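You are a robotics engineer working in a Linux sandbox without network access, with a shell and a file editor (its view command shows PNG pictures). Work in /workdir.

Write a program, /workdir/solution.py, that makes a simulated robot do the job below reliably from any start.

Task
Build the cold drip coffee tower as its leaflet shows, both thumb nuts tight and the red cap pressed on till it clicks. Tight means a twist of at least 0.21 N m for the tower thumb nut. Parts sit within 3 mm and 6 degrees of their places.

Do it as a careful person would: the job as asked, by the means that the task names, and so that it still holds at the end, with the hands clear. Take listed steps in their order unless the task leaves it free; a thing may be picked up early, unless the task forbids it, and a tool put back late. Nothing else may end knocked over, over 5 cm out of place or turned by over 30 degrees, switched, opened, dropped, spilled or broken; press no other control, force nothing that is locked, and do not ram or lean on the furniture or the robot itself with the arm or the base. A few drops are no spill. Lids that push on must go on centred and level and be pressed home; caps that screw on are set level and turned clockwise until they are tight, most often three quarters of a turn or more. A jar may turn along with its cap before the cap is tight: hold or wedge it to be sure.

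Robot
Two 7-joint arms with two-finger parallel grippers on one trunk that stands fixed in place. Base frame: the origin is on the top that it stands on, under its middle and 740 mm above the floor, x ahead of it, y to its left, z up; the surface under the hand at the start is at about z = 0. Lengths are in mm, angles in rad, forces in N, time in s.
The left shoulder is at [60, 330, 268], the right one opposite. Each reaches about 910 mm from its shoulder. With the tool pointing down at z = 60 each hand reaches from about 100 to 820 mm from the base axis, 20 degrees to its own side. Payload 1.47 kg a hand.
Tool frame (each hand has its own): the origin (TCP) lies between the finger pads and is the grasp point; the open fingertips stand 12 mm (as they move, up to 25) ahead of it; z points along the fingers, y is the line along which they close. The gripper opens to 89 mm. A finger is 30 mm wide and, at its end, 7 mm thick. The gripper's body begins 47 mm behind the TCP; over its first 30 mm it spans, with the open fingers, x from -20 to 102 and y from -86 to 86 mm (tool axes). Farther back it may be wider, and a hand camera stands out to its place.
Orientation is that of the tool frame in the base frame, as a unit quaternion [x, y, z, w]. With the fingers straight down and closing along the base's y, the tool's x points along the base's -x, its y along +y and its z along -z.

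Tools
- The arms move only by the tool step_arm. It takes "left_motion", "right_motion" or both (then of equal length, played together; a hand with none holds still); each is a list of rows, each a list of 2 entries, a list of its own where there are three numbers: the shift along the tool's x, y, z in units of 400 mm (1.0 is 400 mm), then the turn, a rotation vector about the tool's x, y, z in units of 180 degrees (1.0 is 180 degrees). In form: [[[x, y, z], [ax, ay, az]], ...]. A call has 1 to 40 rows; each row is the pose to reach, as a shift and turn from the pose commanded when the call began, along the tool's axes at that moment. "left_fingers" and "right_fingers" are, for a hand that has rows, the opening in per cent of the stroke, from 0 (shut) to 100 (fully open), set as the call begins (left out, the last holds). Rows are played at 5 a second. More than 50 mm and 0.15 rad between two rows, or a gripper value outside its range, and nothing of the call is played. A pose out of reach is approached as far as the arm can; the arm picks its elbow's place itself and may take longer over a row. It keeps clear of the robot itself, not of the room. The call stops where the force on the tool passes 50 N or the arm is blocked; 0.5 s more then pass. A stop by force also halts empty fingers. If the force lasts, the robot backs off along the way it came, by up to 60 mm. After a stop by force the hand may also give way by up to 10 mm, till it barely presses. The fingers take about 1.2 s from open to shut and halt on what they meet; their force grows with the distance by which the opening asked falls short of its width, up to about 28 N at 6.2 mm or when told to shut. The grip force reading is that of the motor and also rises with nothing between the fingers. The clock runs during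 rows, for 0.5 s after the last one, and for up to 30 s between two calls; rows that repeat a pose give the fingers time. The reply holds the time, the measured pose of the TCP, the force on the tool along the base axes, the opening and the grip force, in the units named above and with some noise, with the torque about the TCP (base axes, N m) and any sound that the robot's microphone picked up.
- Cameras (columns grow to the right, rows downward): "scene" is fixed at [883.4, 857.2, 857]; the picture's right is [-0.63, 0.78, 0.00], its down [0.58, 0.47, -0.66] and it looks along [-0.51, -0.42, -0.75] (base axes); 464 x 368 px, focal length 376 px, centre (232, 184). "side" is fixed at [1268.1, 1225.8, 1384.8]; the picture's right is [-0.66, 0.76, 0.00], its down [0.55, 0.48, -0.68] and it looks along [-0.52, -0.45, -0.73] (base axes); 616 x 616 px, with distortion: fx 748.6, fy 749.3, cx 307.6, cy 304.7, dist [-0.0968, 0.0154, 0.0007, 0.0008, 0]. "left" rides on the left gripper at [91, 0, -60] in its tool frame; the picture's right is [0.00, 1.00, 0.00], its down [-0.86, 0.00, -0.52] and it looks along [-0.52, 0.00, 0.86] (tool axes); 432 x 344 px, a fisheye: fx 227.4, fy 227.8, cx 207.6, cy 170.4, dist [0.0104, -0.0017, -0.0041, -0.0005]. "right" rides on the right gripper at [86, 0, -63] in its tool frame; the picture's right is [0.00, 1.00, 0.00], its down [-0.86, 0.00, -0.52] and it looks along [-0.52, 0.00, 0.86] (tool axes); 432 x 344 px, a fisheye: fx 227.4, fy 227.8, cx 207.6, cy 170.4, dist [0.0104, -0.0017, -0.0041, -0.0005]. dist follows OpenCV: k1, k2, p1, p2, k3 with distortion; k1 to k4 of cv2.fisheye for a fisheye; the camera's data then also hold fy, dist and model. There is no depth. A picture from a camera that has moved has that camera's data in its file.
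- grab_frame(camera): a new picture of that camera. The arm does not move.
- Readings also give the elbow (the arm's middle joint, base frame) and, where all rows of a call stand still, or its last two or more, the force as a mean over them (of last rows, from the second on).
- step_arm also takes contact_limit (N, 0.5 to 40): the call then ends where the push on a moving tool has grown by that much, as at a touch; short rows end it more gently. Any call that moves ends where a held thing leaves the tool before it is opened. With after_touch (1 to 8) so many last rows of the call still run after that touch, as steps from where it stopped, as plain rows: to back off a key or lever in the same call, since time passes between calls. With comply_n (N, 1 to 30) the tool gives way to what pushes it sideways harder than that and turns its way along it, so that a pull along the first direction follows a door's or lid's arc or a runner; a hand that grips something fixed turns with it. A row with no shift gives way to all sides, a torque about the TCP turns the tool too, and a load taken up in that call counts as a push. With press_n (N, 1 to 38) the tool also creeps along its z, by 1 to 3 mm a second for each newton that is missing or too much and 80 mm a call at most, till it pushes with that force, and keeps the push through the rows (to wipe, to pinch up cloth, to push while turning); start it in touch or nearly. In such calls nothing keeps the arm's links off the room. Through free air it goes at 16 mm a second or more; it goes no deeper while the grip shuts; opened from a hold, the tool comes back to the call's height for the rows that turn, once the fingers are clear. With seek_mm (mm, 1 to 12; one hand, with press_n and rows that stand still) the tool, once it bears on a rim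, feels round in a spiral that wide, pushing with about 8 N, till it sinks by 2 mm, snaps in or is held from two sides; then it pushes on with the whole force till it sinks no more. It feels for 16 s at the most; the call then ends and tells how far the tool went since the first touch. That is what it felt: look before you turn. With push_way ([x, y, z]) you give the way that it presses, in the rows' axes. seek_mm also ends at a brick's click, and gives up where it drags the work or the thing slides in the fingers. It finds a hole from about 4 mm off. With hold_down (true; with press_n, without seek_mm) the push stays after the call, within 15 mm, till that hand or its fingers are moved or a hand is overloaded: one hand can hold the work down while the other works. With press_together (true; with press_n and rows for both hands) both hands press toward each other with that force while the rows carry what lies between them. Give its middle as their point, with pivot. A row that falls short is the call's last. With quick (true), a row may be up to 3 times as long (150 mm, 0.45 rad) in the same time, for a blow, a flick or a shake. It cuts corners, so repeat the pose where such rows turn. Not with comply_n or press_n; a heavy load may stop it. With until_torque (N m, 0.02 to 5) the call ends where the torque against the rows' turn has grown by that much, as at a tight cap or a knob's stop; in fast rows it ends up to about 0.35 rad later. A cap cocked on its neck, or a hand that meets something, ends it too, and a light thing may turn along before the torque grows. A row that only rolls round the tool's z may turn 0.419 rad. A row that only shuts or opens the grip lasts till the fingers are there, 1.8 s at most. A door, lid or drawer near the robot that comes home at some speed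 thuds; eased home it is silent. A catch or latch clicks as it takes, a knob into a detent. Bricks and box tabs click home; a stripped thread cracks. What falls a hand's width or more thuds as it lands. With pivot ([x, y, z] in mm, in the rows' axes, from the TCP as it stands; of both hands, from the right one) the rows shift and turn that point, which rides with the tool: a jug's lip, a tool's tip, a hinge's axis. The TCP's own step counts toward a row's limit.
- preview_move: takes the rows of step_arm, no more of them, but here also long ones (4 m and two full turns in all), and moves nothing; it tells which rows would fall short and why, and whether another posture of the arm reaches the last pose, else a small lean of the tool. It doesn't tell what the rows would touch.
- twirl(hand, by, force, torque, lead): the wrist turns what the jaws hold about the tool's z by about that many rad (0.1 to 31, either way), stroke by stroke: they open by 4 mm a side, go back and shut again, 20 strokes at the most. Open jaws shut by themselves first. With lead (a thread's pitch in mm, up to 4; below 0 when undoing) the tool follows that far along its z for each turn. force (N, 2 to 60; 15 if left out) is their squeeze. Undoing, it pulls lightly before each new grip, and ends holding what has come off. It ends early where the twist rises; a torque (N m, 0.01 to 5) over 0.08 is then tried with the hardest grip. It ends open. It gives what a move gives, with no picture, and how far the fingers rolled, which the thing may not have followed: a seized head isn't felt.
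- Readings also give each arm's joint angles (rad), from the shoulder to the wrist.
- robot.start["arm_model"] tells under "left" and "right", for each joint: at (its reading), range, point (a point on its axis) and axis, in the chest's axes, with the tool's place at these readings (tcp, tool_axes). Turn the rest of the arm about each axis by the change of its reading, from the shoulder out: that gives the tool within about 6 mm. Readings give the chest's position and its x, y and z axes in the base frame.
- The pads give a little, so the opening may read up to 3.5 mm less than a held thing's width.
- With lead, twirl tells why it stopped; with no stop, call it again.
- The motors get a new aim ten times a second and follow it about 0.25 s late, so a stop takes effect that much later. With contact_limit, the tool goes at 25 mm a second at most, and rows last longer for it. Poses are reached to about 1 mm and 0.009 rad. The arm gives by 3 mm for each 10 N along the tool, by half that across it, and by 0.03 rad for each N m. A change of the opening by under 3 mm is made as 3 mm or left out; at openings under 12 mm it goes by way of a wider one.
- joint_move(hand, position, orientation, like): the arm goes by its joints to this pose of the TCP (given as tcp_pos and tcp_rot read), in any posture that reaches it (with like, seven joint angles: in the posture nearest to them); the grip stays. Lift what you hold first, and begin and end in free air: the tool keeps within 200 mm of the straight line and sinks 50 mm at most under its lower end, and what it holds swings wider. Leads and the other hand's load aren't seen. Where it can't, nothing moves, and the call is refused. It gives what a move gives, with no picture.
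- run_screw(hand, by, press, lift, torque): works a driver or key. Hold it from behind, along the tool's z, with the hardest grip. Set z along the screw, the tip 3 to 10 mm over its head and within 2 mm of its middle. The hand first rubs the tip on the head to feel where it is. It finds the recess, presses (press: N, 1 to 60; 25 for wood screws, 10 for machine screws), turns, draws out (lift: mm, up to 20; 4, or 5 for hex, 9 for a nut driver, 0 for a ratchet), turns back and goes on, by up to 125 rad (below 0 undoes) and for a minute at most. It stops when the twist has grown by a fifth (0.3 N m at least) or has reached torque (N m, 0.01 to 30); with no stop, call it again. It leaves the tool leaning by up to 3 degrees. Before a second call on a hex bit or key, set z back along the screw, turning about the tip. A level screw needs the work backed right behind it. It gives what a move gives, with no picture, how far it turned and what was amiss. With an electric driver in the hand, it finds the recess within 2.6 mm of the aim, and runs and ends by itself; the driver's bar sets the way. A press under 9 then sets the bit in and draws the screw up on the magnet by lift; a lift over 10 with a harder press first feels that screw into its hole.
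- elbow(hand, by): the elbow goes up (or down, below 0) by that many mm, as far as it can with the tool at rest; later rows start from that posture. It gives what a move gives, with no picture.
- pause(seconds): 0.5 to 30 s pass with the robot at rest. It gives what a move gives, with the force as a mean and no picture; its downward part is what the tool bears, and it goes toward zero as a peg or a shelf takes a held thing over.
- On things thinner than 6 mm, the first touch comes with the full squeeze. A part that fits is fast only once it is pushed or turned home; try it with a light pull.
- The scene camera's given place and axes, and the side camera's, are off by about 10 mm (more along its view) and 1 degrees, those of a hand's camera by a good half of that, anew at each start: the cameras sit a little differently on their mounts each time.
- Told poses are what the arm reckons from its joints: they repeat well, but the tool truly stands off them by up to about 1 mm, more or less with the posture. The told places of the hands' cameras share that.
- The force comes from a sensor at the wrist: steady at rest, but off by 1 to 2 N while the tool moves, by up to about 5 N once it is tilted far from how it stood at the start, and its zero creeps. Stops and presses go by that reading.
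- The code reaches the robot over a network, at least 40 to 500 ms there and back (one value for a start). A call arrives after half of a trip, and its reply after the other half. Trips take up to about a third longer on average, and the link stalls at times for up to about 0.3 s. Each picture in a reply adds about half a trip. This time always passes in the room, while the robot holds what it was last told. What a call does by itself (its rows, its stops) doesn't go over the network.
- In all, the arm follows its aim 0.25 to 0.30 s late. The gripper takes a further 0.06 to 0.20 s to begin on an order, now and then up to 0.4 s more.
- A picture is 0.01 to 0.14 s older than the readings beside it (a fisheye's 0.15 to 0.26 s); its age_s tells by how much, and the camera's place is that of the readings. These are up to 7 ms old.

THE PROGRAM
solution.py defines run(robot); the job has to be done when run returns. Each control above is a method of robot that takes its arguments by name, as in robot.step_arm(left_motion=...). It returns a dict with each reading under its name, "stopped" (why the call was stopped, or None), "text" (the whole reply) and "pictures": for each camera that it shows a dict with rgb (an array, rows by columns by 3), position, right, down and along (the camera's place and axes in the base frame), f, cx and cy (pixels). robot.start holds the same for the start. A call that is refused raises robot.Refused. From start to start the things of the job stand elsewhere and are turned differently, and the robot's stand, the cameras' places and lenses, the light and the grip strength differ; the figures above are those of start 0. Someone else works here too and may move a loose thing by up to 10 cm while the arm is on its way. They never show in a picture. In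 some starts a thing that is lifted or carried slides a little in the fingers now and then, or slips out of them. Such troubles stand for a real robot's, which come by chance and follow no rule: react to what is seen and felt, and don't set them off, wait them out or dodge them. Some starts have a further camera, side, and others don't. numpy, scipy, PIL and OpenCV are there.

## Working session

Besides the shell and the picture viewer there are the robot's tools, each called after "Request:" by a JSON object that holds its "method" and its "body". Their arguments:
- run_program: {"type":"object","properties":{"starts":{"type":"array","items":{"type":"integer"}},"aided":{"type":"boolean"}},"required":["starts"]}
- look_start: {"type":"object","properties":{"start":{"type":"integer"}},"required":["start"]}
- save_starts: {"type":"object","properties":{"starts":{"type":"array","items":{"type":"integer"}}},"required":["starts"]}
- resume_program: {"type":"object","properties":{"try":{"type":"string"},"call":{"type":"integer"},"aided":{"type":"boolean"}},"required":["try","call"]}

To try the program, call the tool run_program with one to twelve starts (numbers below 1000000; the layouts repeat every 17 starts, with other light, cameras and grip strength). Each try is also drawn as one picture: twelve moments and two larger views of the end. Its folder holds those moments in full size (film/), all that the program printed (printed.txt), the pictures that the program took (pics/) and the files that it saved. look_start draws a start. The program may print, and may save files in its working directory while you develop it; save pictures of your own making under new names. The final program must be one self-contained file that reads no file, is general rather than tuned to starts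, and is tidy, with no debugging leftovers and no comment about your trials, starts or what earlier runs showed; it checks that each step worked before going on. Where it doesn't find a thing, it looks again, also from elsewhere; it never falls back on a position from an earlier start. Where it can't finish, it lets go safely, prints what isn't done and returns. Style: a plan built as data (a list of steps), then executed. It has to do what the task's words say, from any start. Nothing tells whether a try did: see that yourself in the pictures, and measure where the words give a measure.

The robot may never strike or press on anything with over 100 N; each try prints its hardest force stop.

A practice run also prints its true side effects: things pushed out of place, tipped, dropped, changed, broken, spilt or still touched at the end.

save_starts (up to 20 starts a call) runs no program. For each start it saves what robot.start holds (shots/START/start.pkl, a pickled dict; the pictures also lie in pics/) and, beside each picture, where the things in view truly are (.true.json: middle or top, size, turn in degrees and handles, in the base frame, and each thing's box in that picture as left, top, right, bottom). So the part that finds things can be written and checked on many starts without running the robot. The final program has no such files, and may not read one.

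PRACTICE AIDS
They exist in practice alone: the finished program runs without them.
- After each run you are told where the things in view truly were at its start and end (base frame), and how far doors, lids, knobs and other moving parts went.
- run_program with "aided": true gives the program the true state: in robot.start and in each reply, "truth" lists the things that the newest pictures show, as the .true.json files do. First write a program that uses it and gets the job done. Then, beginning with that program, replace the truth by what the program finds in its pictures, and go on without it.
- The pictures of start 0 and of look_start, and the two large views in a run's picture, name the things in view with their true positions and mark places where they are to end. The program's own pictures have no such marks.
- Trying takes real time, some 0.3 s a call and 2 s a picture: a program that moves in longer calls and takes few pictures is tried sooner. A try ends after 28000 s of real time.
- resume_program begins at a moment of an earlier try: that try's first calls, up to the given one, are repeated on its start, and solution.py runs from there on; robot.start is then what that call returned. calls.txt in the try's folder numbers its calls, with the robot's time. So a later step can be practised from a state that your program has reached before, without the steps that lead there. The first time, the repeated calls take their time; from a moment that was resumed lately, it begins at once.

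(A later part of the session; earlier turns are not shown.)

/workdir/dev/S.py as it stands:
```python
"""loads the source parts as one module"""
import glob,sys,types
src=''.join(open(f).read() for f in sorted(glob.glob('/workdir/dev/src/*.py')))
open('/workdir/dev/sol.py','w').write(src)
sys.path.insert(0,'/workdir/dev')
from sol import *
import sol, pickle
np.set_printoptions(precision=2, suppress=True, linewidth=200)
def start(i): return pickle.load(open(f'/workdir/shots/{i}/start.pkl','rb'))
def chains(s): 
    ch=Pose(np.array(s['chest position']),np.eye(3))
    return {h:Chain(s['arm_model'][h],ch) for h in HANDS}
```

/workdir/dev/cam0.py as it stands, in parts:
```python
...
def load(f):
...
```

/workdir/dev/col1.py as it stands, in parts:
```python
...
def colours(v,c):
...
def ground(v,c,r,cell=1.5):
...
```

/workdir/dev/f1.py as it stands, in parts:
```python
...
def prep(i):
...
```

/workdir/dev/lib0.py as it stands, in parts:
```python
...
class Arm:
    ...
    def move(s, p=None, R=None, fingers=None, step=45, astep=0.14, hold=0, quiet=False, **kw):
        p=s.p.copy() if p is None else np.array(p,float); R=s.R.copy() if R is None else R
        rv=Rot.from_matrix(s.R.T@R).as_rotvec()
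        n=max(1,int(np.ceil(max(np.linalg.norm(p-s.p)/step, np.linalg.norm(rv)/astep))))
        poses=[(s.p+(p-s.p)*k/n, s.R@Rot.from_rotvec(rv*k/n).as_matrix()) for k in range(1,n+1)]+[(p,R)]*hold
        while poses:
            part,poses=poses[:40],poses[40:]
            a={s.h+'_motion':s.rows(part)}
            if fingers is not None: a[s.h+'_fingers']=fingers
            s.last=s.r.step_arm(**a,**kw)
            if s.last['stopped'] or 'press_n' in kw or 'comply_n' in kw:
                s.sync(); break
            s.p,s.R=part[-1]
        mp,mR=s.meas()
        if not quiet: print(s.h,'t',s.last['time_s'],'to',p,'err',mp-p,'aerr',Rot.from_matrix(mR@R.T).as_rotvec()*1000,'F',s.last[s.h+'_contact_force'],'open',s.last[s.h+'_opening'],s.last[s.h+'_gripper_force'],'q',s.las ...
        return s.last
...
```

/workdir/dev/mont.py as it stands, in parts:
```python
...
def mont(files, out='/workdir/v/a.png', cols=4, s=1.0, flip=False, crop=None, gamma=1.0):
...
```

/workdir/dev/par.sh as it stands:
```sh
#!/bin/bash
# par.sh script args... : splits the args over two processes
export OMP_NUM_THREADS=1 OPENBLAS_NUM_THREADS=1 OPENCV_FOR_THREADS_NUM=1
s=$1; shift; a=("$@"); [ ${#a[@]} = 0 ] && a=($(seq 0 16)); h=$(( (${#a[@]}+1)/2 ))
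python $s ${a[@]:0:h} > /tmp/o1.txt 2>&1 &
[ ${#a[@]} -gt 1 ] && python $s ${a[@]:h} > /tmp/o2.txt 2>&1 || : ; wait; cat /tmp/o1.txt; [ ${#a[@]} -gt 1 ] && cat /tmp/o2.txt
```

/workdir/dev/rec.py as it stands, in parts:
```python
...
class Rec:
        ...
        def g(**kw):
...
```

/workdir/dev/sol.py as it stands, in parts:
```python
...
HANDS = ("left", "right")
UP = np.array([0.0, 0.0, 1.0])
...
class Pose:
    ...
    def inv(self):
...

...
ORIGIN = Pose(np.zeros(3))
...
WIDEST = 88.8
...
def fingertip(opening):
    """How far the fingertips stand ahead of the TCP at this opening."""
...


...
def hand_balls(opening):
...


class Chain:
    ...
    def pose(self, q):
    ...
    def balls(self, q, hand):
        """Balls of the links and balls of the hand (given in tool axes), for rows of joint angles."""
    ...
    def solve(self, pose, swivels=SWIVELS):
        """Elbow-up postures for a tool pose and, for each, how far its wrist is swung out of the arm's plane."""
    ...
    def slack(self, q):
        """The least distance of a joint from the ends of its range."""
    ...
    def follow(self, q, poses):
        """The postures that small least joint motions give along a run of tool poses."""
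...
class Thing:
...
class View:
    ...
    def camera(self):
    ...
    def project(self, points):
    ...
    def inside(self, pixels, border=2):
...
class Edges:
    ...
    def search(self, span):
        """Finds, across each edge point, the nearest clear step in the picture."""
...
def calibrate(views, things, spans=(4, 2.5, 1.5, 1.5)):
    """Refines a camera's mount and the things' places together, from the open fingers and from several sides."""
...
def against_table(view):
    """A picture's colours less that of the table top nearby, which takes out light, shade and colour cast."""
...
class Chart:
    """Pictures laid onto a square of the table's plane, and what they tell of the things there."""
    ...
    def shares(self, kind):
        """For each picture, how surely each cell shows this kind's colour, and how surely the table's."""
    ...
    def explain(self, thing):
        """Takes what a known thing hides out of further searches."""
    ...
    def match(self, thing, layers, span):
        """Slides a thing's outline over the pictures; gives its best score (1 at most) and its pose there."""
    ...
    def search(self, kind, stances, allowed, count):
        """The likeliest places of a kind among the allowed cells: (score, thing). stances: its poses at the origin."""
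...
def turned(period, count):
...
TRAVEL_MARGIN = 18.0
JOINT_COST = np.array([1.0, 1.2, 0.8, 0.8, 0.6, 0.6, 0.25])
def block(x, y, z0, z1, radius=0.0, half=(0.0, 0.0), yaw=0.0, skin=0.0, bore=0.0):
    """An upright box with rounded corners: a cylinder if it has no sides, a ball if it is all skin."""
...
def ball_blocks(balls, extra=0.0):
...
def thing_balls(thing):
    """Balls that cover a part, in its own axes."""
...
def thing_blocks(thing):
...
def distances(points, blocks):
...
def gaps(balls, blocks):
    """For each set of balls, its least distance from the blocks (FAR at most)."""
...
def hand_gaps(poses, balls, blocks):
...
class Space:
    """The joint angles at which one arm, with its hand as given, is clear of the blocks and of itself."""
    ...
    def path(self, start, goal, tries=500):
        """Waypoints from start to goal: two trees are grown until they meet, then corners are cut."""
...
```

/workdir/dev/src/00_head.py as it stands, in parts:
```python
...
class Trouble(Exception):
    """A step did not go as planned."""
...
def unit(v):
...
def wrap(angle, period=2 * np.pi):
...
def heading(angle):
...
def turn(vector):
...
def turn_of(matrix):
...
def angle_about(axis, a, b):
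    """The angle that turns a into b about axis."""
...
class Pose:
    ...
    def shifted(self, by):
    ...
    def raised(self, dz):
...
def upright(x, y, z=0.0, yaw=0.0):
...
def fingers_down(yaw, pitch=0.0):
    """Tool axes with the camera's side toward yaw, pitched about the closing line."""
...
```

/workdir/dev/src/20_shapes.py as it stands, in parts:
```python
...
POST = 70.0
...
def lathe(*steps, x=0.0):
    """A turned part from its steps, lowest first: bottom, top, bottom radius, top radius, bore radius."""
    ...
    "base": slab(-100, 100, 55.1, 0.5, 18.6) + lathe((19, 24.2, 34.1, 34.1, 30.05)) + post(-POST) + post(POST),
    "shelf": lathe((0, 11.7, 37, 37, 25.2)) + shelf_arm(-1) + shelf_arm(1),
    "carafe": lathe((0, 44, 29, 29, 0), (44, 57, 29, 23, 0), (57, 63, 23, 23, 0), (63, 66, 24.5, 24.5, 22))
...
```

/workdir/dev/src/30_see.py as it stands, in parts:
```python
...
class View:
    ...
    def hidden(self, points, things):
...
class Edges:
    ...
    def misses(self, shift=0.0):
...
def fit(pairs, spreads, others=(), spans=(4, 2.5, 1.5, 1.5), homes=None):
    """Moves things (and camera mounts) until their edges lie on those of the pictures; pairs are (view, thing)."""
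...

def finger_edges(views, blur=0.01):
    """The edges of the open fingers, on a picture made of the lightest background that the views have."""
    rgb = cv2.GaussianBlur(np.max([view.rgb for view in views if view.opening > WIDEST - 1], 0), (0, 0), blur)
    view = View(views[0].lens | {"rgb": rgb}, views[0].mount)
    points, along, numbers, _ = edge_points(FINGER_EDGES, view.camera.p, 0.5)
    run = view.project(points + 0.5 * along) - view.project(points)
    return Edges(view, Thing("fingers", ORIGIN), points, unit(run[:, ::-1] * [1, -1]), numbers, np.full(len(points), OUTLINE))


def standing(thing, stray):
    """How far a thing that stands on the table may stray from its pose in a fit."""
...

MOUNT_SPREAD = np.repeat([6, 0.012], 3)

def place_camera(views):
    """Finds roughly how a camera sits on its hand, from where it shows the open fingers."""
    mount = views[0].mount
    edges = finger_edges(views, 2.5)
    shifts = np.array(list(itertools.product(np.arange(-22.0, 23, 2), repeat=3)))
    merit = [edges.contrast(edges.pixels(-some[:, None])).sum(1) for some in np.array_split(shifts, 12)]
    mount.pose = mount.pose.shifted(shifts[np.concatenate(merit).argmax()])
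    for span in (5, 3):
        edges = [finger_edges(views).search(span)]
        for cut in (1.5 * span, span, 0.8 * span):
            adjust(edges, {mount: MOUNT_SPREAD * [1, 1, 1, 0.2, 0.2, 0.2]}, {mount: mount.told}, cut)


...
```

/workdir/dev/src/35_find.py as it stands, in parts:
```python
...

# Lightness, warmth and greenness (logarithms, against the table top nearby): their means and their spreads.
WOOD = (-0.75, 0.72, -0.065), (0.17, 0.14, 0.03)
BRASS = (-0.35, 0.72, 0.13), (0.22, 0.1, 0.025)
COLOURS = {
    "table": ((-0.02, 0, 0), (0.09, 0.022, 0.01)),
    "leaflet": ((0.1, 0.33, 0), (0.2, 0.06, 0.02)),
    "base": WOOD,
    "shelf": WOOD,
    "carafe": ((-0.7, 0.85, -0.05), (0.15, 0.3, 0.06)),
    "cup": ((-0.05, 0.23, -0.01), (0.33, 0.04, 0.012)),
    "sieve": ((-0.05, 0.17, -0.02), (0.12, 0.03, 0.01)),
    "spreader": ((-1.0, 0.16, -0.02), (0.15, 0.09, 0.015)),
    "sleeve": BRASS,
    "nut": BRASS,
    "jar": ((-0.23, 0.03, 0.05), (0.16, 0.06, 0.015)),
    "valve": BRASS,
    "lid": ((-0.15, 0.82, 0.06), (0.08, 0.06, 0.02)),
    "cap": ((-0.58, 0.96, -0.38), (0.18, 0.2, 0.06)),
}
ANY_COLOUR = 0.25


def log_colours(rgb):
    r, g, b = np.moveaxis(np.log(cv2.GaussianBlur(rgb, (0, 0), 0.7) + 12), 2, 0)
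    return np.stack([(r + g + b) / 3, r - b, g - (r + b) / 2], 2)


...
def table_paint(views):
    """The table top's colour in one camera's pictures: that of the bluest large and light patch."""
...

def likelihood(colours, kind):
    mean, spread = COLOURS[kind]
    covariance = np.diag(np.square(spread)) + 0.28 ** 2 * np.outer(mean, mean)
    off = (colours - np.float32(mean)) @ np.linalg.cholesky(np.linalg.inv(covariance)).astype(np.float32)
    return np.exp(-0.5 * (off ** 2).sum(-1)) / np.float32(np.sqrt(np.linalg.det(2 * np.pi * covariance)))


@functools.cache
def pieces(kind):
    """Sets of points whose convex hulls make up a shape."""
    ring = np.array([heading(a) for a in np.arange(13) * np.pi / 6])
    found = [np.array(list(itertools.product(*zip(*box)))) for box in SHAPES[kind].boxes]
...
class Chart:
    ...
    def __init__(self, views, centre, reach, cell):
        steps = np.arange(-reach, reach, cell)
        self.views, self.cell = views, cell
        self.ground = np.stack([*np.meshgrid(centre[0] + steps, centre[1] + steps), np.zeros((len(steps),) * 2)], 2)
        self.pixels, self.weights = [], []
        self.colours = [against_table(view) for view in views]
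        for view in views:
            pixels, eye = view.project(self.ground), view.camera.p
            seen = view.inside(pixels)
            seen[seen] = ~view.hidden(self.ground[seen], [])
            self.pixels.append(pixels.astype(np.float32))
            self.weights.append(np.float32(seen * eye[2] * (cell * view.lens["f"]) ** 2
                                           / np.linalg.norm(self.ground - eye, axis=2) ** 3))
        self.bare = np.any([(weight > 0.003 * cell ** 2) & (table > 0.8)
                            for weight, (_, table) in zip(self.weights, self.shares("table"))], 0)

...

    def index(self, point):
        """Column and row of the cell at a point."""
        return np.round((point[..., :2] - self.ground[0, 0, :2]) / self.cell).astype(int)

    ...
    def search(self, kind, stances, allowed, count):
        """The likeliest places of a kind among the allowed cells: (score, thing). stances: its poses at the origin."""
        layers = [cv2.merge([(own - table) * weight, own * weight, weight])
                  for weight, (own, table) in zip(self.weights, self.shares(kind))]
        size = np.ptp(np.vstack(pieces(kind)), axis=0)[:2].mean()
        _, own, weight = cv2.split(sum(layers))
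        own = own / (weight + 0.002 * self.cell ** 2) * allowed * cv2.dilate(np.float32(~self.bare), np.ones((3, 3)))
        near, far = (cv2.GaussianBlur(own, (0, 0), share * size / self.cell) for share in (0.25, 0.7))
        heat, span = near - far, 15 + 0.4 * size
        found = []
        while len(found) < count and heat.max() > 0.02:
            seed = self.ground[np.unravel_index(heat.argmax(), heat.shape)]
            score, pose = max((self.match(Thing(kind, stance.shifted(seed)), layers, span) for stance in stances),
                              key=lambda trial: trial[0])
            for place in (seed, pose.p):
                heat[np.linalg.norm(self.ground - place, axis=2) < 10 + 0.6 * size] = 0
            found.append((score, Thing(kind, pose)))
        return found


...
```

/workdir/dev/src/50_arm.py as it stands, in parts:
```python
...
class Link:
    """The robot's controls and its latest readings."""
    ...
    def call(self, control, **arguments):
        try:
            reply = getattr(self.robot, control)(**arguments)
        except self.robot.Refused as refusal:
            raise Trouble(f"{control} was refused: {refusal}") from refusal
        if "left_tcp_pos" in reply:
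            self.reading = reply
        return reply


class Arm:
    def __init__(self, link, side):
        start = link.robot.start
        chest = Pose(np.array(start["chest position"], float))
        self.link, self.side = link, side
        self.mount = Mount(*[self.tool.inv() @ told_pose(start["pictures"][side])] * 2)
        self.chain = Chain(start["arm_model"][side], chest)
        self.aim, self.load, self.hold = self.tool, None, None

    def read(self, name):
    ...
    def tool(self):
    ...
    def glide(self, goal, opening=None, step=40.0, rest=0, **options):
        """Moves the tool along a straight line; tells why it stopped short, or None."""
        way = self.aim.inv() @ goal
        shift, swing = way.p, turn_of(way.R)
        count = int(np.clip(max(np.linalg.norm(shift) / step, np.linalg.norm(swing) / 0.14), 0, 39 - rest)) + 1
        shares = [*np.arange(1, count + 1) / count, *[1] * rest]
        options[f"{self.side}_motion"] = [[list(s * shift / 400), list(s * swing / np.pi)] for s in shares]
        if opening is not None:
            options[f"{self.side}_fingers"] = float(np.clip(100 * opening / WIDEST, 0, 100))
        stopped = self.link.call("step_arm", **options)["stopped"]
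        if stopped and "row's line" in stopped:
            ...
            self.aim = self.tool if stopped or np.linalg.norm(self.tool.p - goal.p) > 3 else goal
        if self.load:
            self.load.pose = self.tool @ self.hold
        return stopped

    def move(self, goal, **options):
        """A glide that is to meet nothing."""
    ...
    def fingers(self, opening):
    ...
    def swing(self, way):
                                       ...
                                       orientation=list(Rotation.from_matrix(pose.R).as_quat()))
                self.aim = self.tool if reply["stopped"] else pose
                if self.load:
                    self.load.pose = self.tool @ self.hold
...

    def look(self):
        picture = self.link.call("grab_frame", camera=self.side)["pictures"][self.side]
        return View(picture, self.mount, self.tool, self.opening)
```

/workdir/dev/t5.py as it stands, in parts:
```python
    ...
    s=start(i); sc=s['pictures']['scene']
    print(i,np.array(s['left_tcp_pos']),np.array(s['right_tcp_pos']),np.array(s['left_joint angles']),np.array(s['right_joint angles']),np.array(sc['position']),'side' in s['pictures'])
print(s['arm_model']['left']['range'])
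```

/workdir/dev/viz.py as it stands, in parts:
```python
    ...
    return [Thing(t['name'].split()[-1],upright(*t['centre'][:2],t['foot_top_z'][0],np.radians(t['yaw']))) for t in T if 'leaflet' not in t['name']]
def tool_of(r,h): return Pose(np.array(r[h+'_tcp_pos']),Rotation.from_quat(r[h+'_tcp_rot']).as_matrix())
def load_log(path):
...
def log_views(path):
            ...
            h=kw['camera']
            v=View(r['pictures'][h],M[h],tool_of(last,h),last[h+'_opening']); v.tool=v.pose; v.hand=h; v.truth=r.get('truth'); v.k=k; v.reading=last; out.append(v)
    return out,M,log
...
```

```bash
cd /workdir/dev; cat > f2.py <<'E'
from f1 import *
def table_of(C):
    bare=cv2.morphologyEx(C.bare.astype(np.uint8),cv2.MORPH_OPEN,np.ones((4,4)))
    n,lab,st,_=cv2.connectedComponentsWithStats(cv2.morphologyEx(bare,cv2.MORPH_CLOSE,np.ones((7,7)))); top=lab==1+st[1:,4].argmax()
    (cx,cy),(w,h),a=cv2.minAreaRect(np.float32(C.ground[top][:,:2]))
    a=np.radians(a)+np.pi/2*(w<h); a=wrap(a-np.pi/2,np.pi)+np.pi/2
    return cx,cy,max(w,h)/2,min(w,h)/2,a
if __name__=='__main__':
  for i in map(int,sys.argv[1:]):
    V,T,leaf=prep(i); t0=time.time()
    C=Chart(V,(300,300),1000,10); cx,cy,w,h,a=table_of(C)
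    table=np.array([block(cx,cy,-1,1,half=(w,h),yaw=a)])
    robot=np.array([block(0,0,-9,9,55),block(60,330,-9,9,65),block(60,-330,-9,9,65)])
    ok=lambda C:(distances(C.ground,table)[...,0]<0)&(distances(C.ground,robot).min(-1)>0)
    leaflet=max(C.search('leaflet',[upright(0,0,0,a+d) for d in np.radians(np.arange(-21,22,3))],ok(C),2),key=lambda f:f[0])[1]
    C=Chart(V,(cx,cy),770,5); al=ok(C); C.explain(leaflet); F=[]; out=''
    err=lambda t:min(np.linalg.norm((t.pose.p-u.pose.p)[:2]) for u in T if u.kind==t.kind)
    for k in ('base','shelf','shelf','carafe','cup','spreader','lid'):
        s,t=max(C.search(k,turned(np.pi,15 if k in('base','shelf') else 1),al,2),key=lambda f:f[0]); C.explain(t); F.append(t); out+=f' {k[:4]}:{s:.2f}'+'!!'*int(err(t)>15)
    t1=time.time()
    for hd in ('right','left'): calibrate([v for v in V if v.hand==hd],F,(5,3,2,1.5))
    t2=time.time()
    C=Chart(V,(cx,cy),770,3.5); al=ok(C); 
    for t in [leaflet]+F: C.explain(t)
    for k in ('jar','sieve','sleeve','sleeve','valve','nut','nut','cap'):
        R=sorted(C.search(k,turned(np.pi,1),al,5 if k in('sleeve','valve') else 3),key=lambda f:-f[0]); s,t=R[0]
        riv=''
        if k in('sleeve','valve','nut'):
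            riv='('+','.join(f"{C.match(Thing(r,t.pose),[cv2.merge([(o-tb)*w_,o*w_,w_]) for w_,(o,tb) in zip(C.weights,C.shares(k))],10)[0]:.2f}" for r in ('sleeve','valve','nut') if r!=k)+')'
        C.explain(t); F.append(t); out+=f' {k[:4]}:{s:.2f}{riv}'+'!!'*int(err(t)>15)
    t3=time.time()
    for hd in ('right','left'): calibrate([v for v in V if v.hand==hd],F)
    print(i,out,'\n    err',np.round([err(t) for t in F],1),np.round([t1-t0,t2-t1,t3-t2,time.time()-t3]),V[4].mount.pose.p-V[4].mount.told.p,np.degrees(turn_of(V[4].mount.told.R.T@V[4].mount.pose.R)),flush=True)
    pickle.dump(dict(table=table_of(Chart(V,(300,300),1000,8)),leaflet=(leaflet.pose.p,leaflet.pose.yaw),things=[(t.kind,t.pose.p,t.pose.yaw) for t in T]),open(f'/workdir/dev/lay/{i}.pkl','wb'))
E
mkdir -p lay; ./par.sh f2.py
```

```text
0  base:0.64 shel:0.74 shel:0.72 cara:0.68 cup:0.80 spre:0.74 lid:0.84 jar:0.82 siev:0.85 slee:0.83(0.72,0.63) slee:0.76(0.59,0.57) valv:0.86(0.58,0.77) nut:0.88(0.11,0.37) nut:0.61(0.31,0.42) cap:0.71 
    err [0.1 1.3 0.4 0.6 0.5 1.2 0.3 1.  0.4 0.1 0.3 0.8 0.4 0.6 1.2] [14.  2.  7.  3.] [-0.99 -1.56 -9.2 ] [0.29 0.21 0.14]
1  base:0.64 shel:0.81 shel:0.73 cara:0.74 cup:0.84 spre:0.85 lid:0.82 jar:0.79 siev:0.85 slee:0.87(0.60,0.48) slee:0.86(0.62,0.54) valv:0.86(0.56,0.76) nut:0.86(-0.01,0.26) nut:0.81(0.35,0.50) cap:0.78 
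    err [0.6 0.6 1.6 0.9 3.4 1.6 1.1 1.2 1.7 1.9 0.7 0.8 0.8 1.2 0.3] [13.  1.  6.  3.] [ 0.68  1.85 -8.23] [ 0.03  0.07 -0.11]
2  base:0.58 shel:0.74 shel:0.68 cara:0.68 cup:0.79 spre:0.83 lid:0.76 jar:0.80 siev:0.76 slee:0.87(0.63,0.49) slee:0.86(0.62,0.47) valv:0.83(0.48,0.73) nut:0.88(-0.08,0.25) nut:0.85(-0.06,0.18) cap:0.75 
    err [1.  1.2 2.  1.5 1.1 1.2 2.8 1.7 0.4 0.8 1.2 0.7 1.2 1.6 1.6] [16.  1.  6.  3.] [-0.03 -3.9   5.36] [ 0.37 -0.13 -0.28]
3  base:0.66 shel:0.87 shel:0.86 cara:0.87 cup:0.78 spre:0.85 lid:0.83 jar:0.82 siev:0.67 slee:0.86(0.58,0.48) slee:0.85(0.61,0.54) valv:0.76(0.36,0.69) nut:0.88(0.31,0.56) nut:0.86(-0.03,0.27) cap:0.76 
    err [0.5 0.8 0.4 1.8 2.3 0.9 1.  1.5 0.8 0.5 1.7 1.1 0.1 0.1 1.3] [15.  1.  7.  3.] [ 2.52 -1.35  5.56] [-0.09 -0.1  -0.54]
4  base:0.75 shel:0.79 shel:0.76 cara:0.87 cup:0.90 spre:0.87 lid:0.78 jar:0.78 siev:0.82 slee:0.86(0.60,0.45) slee:0.85(0.64,0.50) valv:0.83(0.48,0.74) nut:0.88(0.34,0.53) nut:0.87(-0.04,0.24) cap:0.84 
    err [0.3 0.8 0.3 0.7 2.7 0.4 0.1 0.5 0.5 1.1 0.7 0.7 0.5 0.6 0.5] [16.  1.  6.  3.] [-1.85 -1.   -4.1 ] [ 0.21  0.03 -0.06]
5  base:0.47 shel:0.87 shel:0.80 cara:0.79 cup:0.89 spre:0.85 lid:0.86 jar:0.83 siev:0.81 slee:0.88(0.60,0.45) slee:0.87(0.64,0.52) valv:0.86(0.47,0.76) nut:0.90(0.35,0.57) nut:0.84(-0.04,0.22) cap:0.87 
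    err [0.4 0.5 1.6 1.2 2.7 0.8 1.  3.  0.8 0.8 0.7 1.3 0.7 1.4 0.1] [16.  1.  6.  3.] [ 5.03 -3.04 -3.19] [-0.06 -0.01  0.22]
6  base:0.70 shel:0.73 shel:0.78 cara:0.84 cup:0.76 spre:0.81 lid:0.74 jar:0.85 siev:0.83 slee:0.87(0.65,0.55) slee:0.84(0.64,0.54) valv:0.87(0.53,0.73) nut:0.88(-0.02,0.32) nut:0.88(0.34,0.61) cap:0.80 
    err [0.4 0.1 1.  0.9 1.8 0.1 1.3 1.  0.3 0.5 0.4 1.8 0.3 0.5 0.9] [15.  1.  6.  3.] [ 3.62 -2.8  -2.67] [ 0.57  0.04 -0.41]
7  base:0.58 shel:0.80 shel:0.77 cara:0.88 cup:0.88 spre:0.84 lid:0.86 jar:0.79 siev:0.84 slee:0.88(0.62,0.50) slee:0.85(0.63,0.49) valv:0.89(0.56,0.84) nut:0.87(-0.05,0.26) nut:0.86(0.01,0.29) cap:0.70 
    err [0.9 0.4 1.1 1.2 2.8 0.6 0.5 1.1 0.3 0.7 0.6 0.1 0.6 0.8 0.6] [16.  1.  7.  3.] [-4.58 -0.82 -5.9 ] [-0.05  0.13  0.17]
8  base:0.67 shel:0.85 shel:0.73 cara:0.88 cup:0.82 spre:0.66 lid:0.85 jar:0.78 siev:0.76 slee:0.88(0.60,0.49) slee:0.87(0.67,0.56) valv:0.82(0.50,0.71) nut:0.87(0.05,0.31) nut:0.86(-0.04,0.22) cap:0.82 
    err [0.7 1.2 2.8 2.2 2.6 1.7 1.5 3.3 1.6 2.3 1.3 0.9 0.6 1.6 1.4] [14.  1.  6.  3.] [ 13.01   3.08 -24.79] [ 0.16  0.26 -0.07]
9  base:0.64 shel:0.75 shel:0.74 cara:0.72 cup:0.84 spre:0.82 lid:0.83 jar:0.84 siev:0.69 slee:0.88(0.62,0.48) slee:0.85(0.65,0.53) valv:0.85(0.56,0.75) nut:0.91(0.30,0.52) nut:0.89(0.28,0.52) cap:0.75 
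    err [1.1 2.  0.4 2.4 4.6 2.2 1.1 2.5 1.2 1.4 0.7 0.5 0.6 1.2 0.4] [14.  1.  6.  3.] [ 2.27  1.91 -3.05] [-0.47  0.33  0.08]
10  base:0.49 shel:0.80 shel:0.67 cara:0.68 cup:0.79 spre:0.85 lid:0.78 jar:0.83 siev:0.71 slee:0.84(0.57,0.49) slee:0.84(0.63,0.53) valv:0.88(0.55,0.74) nut:0.87(0.12,0.38) nut:0.84(-0.07,0.21) cap:0.86 
    err [2.9 1.1 1.4 1.5 4.6 0.7 1.1 1.3 0.5 1.9 1.4 2.6 1.6 1.3 1.5] [15.  1.  6.  3.] [ 3.25  3.66 -7.68] [0.39 0.71 0.34]
11  base:0.69 shel:0.76 shel:0.73 cara:0.81 cup:0.82 spre:0.74 lid:0.81 jar:0.85 siev:0.77 slee:0.84(0.60,0.53) slee:0.82(0.59,0.51) valv:0.83(0.46,0.70) nut:0.85(0.26,0.51) nut:0.83(-0.09,0.21) cap:0.73 
    err [0.9 0.7 2.1 2.9 3.8 3.5 0.5 1.4 3.9 1.5 2.6 1.9 1.8 1.7 1.4] [15.  1.  7.  3.] [-1.94  6.28  0.53] [0.52 0.03 0.45]
12  base:0.64 shel:0.83 shel:0.79 cara:0.85 cup:0.85 spre:0.85 lid:0.90 jar:0.80 siev:0.72 slee:0.86(0.64,0.50) slee:0.86(0.59,0.49) valv:0.89(0.56,0.81) nut:0.89(-0.04,0.23) nut:0.88(0.15,0.41) cap:0.85 
    err [0.5 0.8 0.5 2.8 3.7 0.6 0.2 0.2 1.7 1.4 0.8 0.3 0.3 0.3 0.5] [14.  1.  7.  3.] [-7.74  1.1  -1.1 ] [ 0.19 -0.04  0.01]
13  base:0.61 shel:0.74 shel:0.74 cara:0.67 cup:0.85 spre:0.84 lid:0.82 jar:0.84 siev:0.83 slee:0.87(0.62,0.51) slee:0.85(0.60,0.46) valv:0.85(0.54,0.76) nut:0.86(0.04,0.28) nut:0.85(0.19,0.39) cap:0.77 
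    err [0.3 0.3 1.5 2.7 1.5 1.3 0.6 0.8 1.4 0.2 0.6 0.4 1.  0.4 1.4] [14.  1.  6.  3.] [ 7.85 -1.63 -4.5 ] [0.39 0.03 0.3 ]
14  base:0.59 shel:0.65 shel:0.64 cara:0.36!! cup:0.76 spre:0.80 lid:0.73 jar:0.77 siev:0.70 slee:0.86(0.57,0.49) slee:0.85(0.61,0.48) valv:0.91(0.57,0.80) nut:0.89(-0.08,0.20) nut:0.84(0.09,0.33) cap:0.83 
    err [  0.1   1.7   0.3 758.9   1.2   1.1   1.1   2.3   0.8   0.9   1.3   0.9   0.5   0.7   0.7] [15.  1.  6.  2.] [-3.65  3.32  0.33] [-0.79  0.02  0.38]
15  base:0.67 shel:0.82 shel:0.82 cara:0.51 cup:0.83 spre:0.86 lid:0.82 jar:0.77 siev:0.78 slee:0.86(0.71,0.60) slee:0.85(0.61,0.52) valv:0.85(0.52,0.74) nut:0.87(0.18,0.39) nut:0.87(-0.08,0.23) cap:0.84 
    err [0.1 1.4 1.2 1.1 3.2 0.8 1.  1.  0.1 0.9 0.3 1.4 1.2 0.3 0.7] [14.  1.  6.  3.] [-5.57 -1.79  6.85] [ 0.26 -0.38  0.41]
16  base:0.67 shel:0.77 shel:0.77 cara:0.74 cup:0.80 spre:0.81 lid:0.88 jar:0.74 siev:0.67 slee:0.85(0.62,0.48) slee:0.81(0.59,0.51) valv:0.88(0.56,0.77) nut:0.90(0.40,0.66) nut:0.87(0.23,0.43) cap:0.83 
    err [0.9 1.7 0.8 0.7 0.4 0.5 0.7 0.3 1.8 0.6 1.9 0.6 0.7 1.2 1.1] [16.  1.  7.  3.] [-4.62 -1.15 -4.93] [-0.13 -0.35 -0.2 ]
```

```bash
cd /workdir/dev; cat > t6.py <<'E'
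from f1 import *
ims=[]
for i in (14,15,13,7):
    V,T,leaf=prep(i); t=[t for t in T if t.kind=='carafe'][0]
    W=sorted([v for v in V if v.inside(v.project(t.pose.p),15)],key=lambda v:np.linalg.norm(v.camera.p-t.pose.p))[:4]
    for v in W:
        x,y=v.project(t.pose.p+[0,0,30]).astype(int); F=against_table(v)
        print(i,v.hand,np.median(F[y-6:y+7,x-6:x+7].reshape(-1,3),0),end=' | ')
        ims.append(cv2.getRectSubPix(v.rgb[...,::-1].astype(np.uint8),(70,70),(float(x),float(y))))
    print()
mont(ims,cols=8,s=2.5)
E
python t6.py
```

```text
14 left [-0.8   1.26  0.2 ] | 14 left [-0.77  1.23  0.19] | 14 left [-0.66  1.08  0.15] | 14 left [-0.68  1.1   0.13] | 
15 left [-0.72  1.24  0.17] | 15 left [-0.71  1.23  0.17] | 15 left [-0.62  0.94  0.04] | 15 left [-0.56  0.89 -0.03] | 
13 right [-0.82  1.3   0.18] | 13 right [-0.77  1.26  0.17] | 13 right [-0.85  1.34  0.18] | 13 right [-0.8   1.24  0.13] | 
7 left [-0.8   1.13  0.01] | 7 left [-0.91  1.22 -0.08] | 7 left [-0.93  1.24 -0.1 ] | 7 right [-0.86  1.3  -0.07] | 
```

View /workdir/v/a.png

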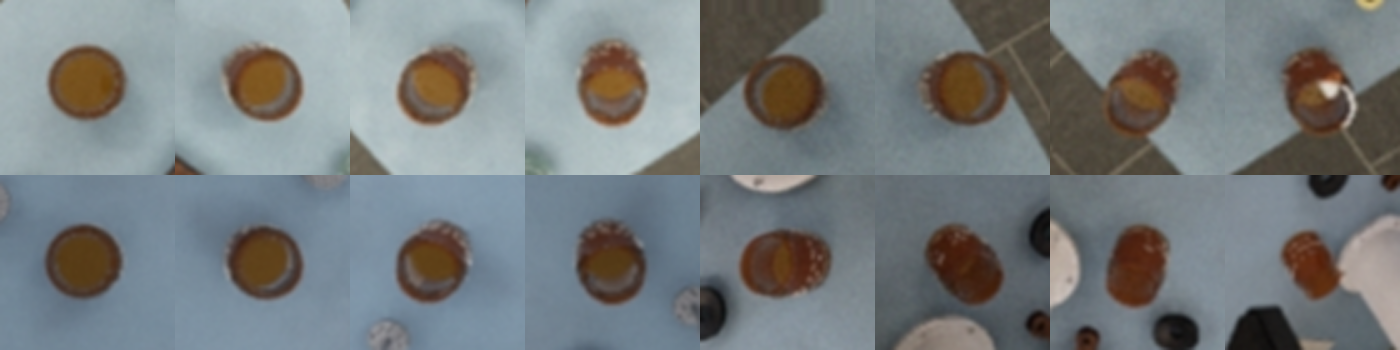

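```bash
cd /workdir/dev; python - <<'E'
s=open('src/35_find.py').read()
a=s.index('# Lightness, warmth'); b=s.index('def log_colours')
s=s[:a]+'''# Lightness, warmth and greenness (logarithms, against the table top nearby): their means and their spreads.
WOOD = [((-0.75, 0.72, -0.065), (0.17, 0.14, 0.03))]
BRASS = [((-0.35, 0.72, 0.13), (0.22, 0.1, 0.025))]
COLOURS = {
    "table": [((-0.02, 0, 0), (0.09, 0.022, 0.01))],
    "leaflet": [((0.1, 0.33, 0), (0.2, 0.06, 0.02))],
    "base": WOOD,
    "shelf": WOOD,
    "carafe": [((-0.7, 0.85, -0.06), (0.15, 0.3, 0.05)), ((-0.77, 1.22, 0.16), (0.1, 0.12, 0.05))],
    "cup": [((-0.05, 0.23, -0.01), (0.33, 0.04, 0.012))],
    "sieve": [((-0.05, 0.17, -0.02), (0.12, 0.03, 0.01))],
    "spreader": [((-1.0, 0.16, -0.02), (0.15, 0.09, 0.015))],
    "sleeve": BRASS,
    "nut": BRASS,
    "jar": [((-0.23, 0.03, 0.05), (0.16, 0.06, 0.015))],
    "valve": BRASS,
    "lid": [((-0.15, 0.82, 0.06), (0.08, 0.06, 0.02))],
    "cap": [((-0.58, 0.96, -0.38), (0.18, 0.2, 0.06))],
}
ANY_COLOUR = 0.25


'''+s[b:]
a=s.index('def likelihood'); b=s.index('@functools.cache')
s=s[:a]+'''def likelihood(colours, kind):
    total = 0
    for mean, spread in COLOURS[kind]:
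        covariance = np.diag(np.square(spread)) + 0.28 ** 2 * np.outer(mean, mean)
        whiten = np.linalg.cholesky(np.linalg.inv(2 * covariance)).T
        off = cv2.transform(colours, np.column_stack([whiten, -whiten @ mean]))
        total += np.exp(-cv2.transform(off ** 2, np.ones((1, 3)))) / np.float32(np.linalg.det(2 * np.pi * covariance) ** 0.5)
    return total


'''+s[b:]
a=s.index('        self.pixels, self.weights = [], []'); b=s.index('    def index(self')
s=s[:a]+'''        self.weights, self.colours = [], []
        for view in views:
            pixels, eye = view.project(self.ground), view.camera.p
            seen = view.inside(pixels)
            seen[seen] = ~view.hidden(self.ground[seen], [])
            self.colours.append(cv2.remap(against_table(view), np.float32(pixels), None, cv2.INTER_LINEAR))
            self.weights.append(np.float32(seen * eye[2] * (cell * view.lens["f"]) ** 2
                                           / np.linalg.norm(self.ground - eye, axis=2) ** 3))
        self.table = [likelihood(colours, "table") for colours in self.colours]
        self.bare = np.any([(weight > 0.003 * cell ** 2) & (table > 4 * ANY_COLOUR)
                            for weight, table in zip(self.weights, self.table)], 0)

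    def layers(self, kind):
        """For each picture and cell, in pixels: the evidence for a kind less that for the table, that for it, and all."""
        owns = [likelihood(colours, kind) for colours in self.colours]
        return [cv2.merge([(own - table) * weight / (own + table + ANY_COLOUR), own * weight / (own + table + ANY_COLOUR), weight])
                for own, table, weight in zip(owns, self.table, self.weights)]

'''+s[b:]
s=s.replace('''        layers = [cv2.merge([(own - table) * weight, own * weight, weight])
                  for weight, (own, table) in zip(self.weights, self.shares(kind))]
        size = np.ptp(np.vstack(pieces(kind)), axis=0)[:2].mean()
''','''        layers = self.layers(kind)
        size = np.ptp(stances[0](np.vstack(pieces(kind))), axis=0)[:2].mean()
''')
open('src/35_find.py','w').write(s)

s=open('src/30_see.py').read()
s=s.replace('''    shifts = np.array(list(itertools.product(np.arange(-22.0, 23, 2), repeat=3)))
''','''    across, along = np.arange(-16.0, 17, 2), np.arange(-36.0, 37, 2)
    shifts = np.array(list(itertools.product(across, across, along))) @ mount.pose.R.T
''').replace("MOUNT_SPREAD = np.repeat([6, 0.012], 3)","MOUNT_SPREAD = np.array([6, 6, 12, 0.012, 0.012, 0.012])")
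s=s.replace('''def finger_edges(views''','''def agreement(edges):
    """The share of a fitted thing's edges that the pictures bear out."""
    borne = [e.weights * np.exp(-(e.misses() / 0.8) ** 2) for e in edges]
    return sum(b.sum() for b in borne) / (sum(np.where(e.sorts, 1, 0.5).sum() for e in edges) + 5)


def finger_edges(views''')
open('src/30_see.py','w').write(s)

s=open('src/20_shapes.py').read()
s=s.replace('''    "shelf": lathe((0, 11.7''','''    "posts": lathe((160, 212.5, 3.85, 3.85, 0), x=-POST) + lathe((160, 212.5, 3.85, 3.85, 0), x=POST),
    "shelf": lathe((0, 11.7''')
open('src/20_shapes.py','w').write(s)

s=open('src/50_arm.py').read()
s=s.replace('''        self.aim, self.load, self.hold = self.tool, None, None
''','''        self.aim, self.rest = self.tool, self.q
        self.load, self.hold = None, None
        self.views = []
''')
open('src/50_arm.py','w').write(s)
E
cat > src/55_bench.py <<'E'
# ---------------------------------------------------------------- the bench: where things are and how a hand gets there

LOOSE_TOP = 92.0
TABLE = block(0, 0, -100, 0, half=(3000, 3000))
TRUNK = [block(0, 0, 0, 60, 55), block(-35, 0, 60, 135, 10, (70, 45))] + [
    block(22 - 0.245 * z, 0, z, z, skin=32) for z in range(140, 1000, 30)]
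UNSEEN_ROOM = [block(0, 0, -100, 280, half=(3000, 3000)), block(-1190, 0, 0, 2000, half=(1000, 3000))]


class Bench:
    """What stands on the table, and the two arms, of which one works while the other rests."""

    def __init__(self, robot):
        self.link = Link(robot)
        self.arms = [Arm(self.link, side) for side in HANDS]
        self.top, self.room = None, UNSEEN_ROOM
        self.loose, self.tower, self.furniture = [], [], []

    @property
    def things(self):
        return self.tower + self.loose + self.furniture

    @property
    def base(self):
        return self.tower[0]

    def other(self, arm):
        return self.arms[arm is self.arms[0]]

    def floor_space(self, points):
        """How far points of the table top are from its edges and from the robot's feet."""
        feet = [TRUNK[0]] + [block(*arm.chain.shoulder[:2], 0, 25, 66) for arm in self.arms]
        tall = np.array([self.top, *feet]) + 1e4 * (np.eye(11)[8] - np.eye(11)[7])
        room = distances(points, tall)
        return np.minimum(-room[..., 0], room[..., 1:].min(-1))

    def blocks(self, arm, without=()):
        """All that an arm is to keep clear of, but for the table."""
        other = self.other(arm)
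        x, y, z = other.chain.shoulder
        links, hand = other.chain.balls(other.rest[None], hand_balls(WIDEST))
        blocks = TRUNK + self.room + [block(x, y, 0, z, 64)]
        blocks += ball_blocks(links[0], 15) + ball_blocks(hand[0][hand[0, :, 3] > 6], 25)
        for thing in self.things:
            if thing not in without and thing is not arm.load:
                blocks += thing_blocks(thing)
        return blocks

    def travel_blocks(self, arm):
        """Travel goes over the height of the loose parts, wherever these may be."""
        return self.blocks(arm) + [block(0, 0, -100, LOOSE_TOP, half=(3000, 3000))]

    def headroom(self, pose, hand, blocks):
        """How far a hand has to rise from a pose to be free to travel."""
        rises = np.arange(0, 340, 10.0)
        free = hand_gaps([pose.raised(dz) for dz in rises], hand, blocks) >= TRAVEL_MARGIN + 3
        return rises[free.argmax()] if free.any() else None

    def rise(self, arm):
        dz = self.headroom(arm.tool, arm.hand(), self.travel_blocks(arm))
        if dz:
            arm.move(arm.aim.raised(dz), step=25)

    def travel(self, arm, q):
        """Takes an arm to a posture, after the other one has gone to rest."""
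        other = self.other(arm)
        if np.abs(other.q - other.rest).max() > 0.1:
            self.swing(other, other.rest)
        self.swing(arm, q)

    def swing(self, arm, q):
        self.rise(arm)
        way = Space(arm.chain, arm.hand(), self.travel_blocks(arm)).path(arm.q, q)
        if way is None:
            raise Trouble(f"there is no free path for the {arm.side} arm")
        arm.swing(way)

    def posture(self, arm, pose):
        """The easiest free posture for a pose in free air, or None."""
        postures, swivels = arm.chain.solve(pose)
        if not len(postures):
            return None
        free = Space(arm.chain, arm.hand(), self.travel_blocks(arm)).spare(postures) > 3
        costs = np.abs(swivels) + 0.3 * np.abs(postures - arm.q) @ JOINT_COST + 0.1 / arm.chain.slack(postures)
        return postures[free][costs[free].argmin()] if free.any() else None

    def park(self, arm):
        """Picks the arm's place of rest, as far out to its own side as there is room, and takes it there."""
        outward = np.sign(arm.chain.shoulder[1])
        for bearing in outward * np.arange(1.0, -0.1, -0.2):
            spot = arm.chain.shoulder + 380 * heading(bearing) + 200 * UP
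            q = self.posture(arm, Pose(spot, fingers_down(bearing)))
            if q is not None:
                self.swing(arm, q)
                break
        arm.rest = arm.q

    def approaches(self, arm, goals, bare, laden, without=(), roll=0.0):
        """Ways to come straight down to one of the goals (tool poses), the best first: (posture above it, its number).

        bare: the hand's balls near the goal. laden: those with the part that it carries. roll: the turn that the
        wrist must have left either way.
        """
        blocks, high = self.blocks(arm, without), self.travel_blocks(arm)
        low_space, high_space = Space(arm.chain, bare, blocks, 0), Space(arm.chain, laden, high)
        options = []
        for number, goal in enumerate(goals):
            if hand_gaps([goal], bare, [TABLE])[0] < 1 or not len(arm.chain.solve(goal.raised(30))[0]):
                continue
            gap = hand_gaps([goal.raised(dz) for dz in range(0, 240, 12)], bare, blocks).min()
            dz = self.headroom(goal, laden, high) if gap > 2 else None
            if dz is None:
                continue
            postures, swivels = arm.chain.solve(goal.raised(dz))
            if len(postures):
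                spare = high_space.spare(postures)
                costs = (8 / gap + 0.5 * np.abs(swivels) + 0.1 * np.abs(postures - arm.q) @ JOINT_COST
                         + 0.1 / (arm.chain.slack(postures) + 0.05) + 1.5 / (np.maximum(spare, 0) + 3))
                options += [(cost, q, number, dz) for cost, q, room in zip(costs, postures, spare)
                            if room >= 0 and abs(q[6]) + roll < arm.chain.high[6]]
        for _, q, number, dz in sorted(options, key=lambda option: option[0])[:60]:
            down = arm.chain.follow(q, [goals[number].raised(z) for z in np.linspace(dz, -4, int(dz / 30) + 2)])
            if down is not None and arm.chain.slack(down).min() > 0.07 and low_space.spare(down).min() > -6:
                yield q, number


E
cat > src/60_scout.py <<'E'
# ---------------------------------------------------------------- looking for the parts

BOLD_PARTS = ["base", "shelf", "shelf", "carafe", "cup", "spreader", "lid"]
FINE_PARTS = ["jar", "sieve", "sleeve", "sleeve", "valve", "nut", "nut", "cap"]
SURVEY_SPOTS = {"right": (400, -200), "left": (400, 380)}
SURVEY_HEIGHT = 420.0
FOUND, GONE = 0.38, -0.3


def stances(kind):
    return turned(np.pi, 15) if kind in ("base", "shelf") else [ORIGIN]


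class Scout:
    """Finds the table, the leaflet and the parts, and keeps the bench's record of them true."""

    def __init__(self, bench):
        self.bench = bench
        self.missing = BOLD_PARTS + FINE_PARTS

    def look_round(self, arm, spot, height, count):
        """Pictures all round from over a spot."""
        bearing = angle_about(UP, heading(0), np.array([*spot, 0]) - arm.chain.shoulder)
        yaws = bearing + np.sign(arm.q[6] + 1e-9) * np.linspace(-np.pi, np.pi, 2 * count + 1)[1::2]
        views = []
        for yaw in yaws:
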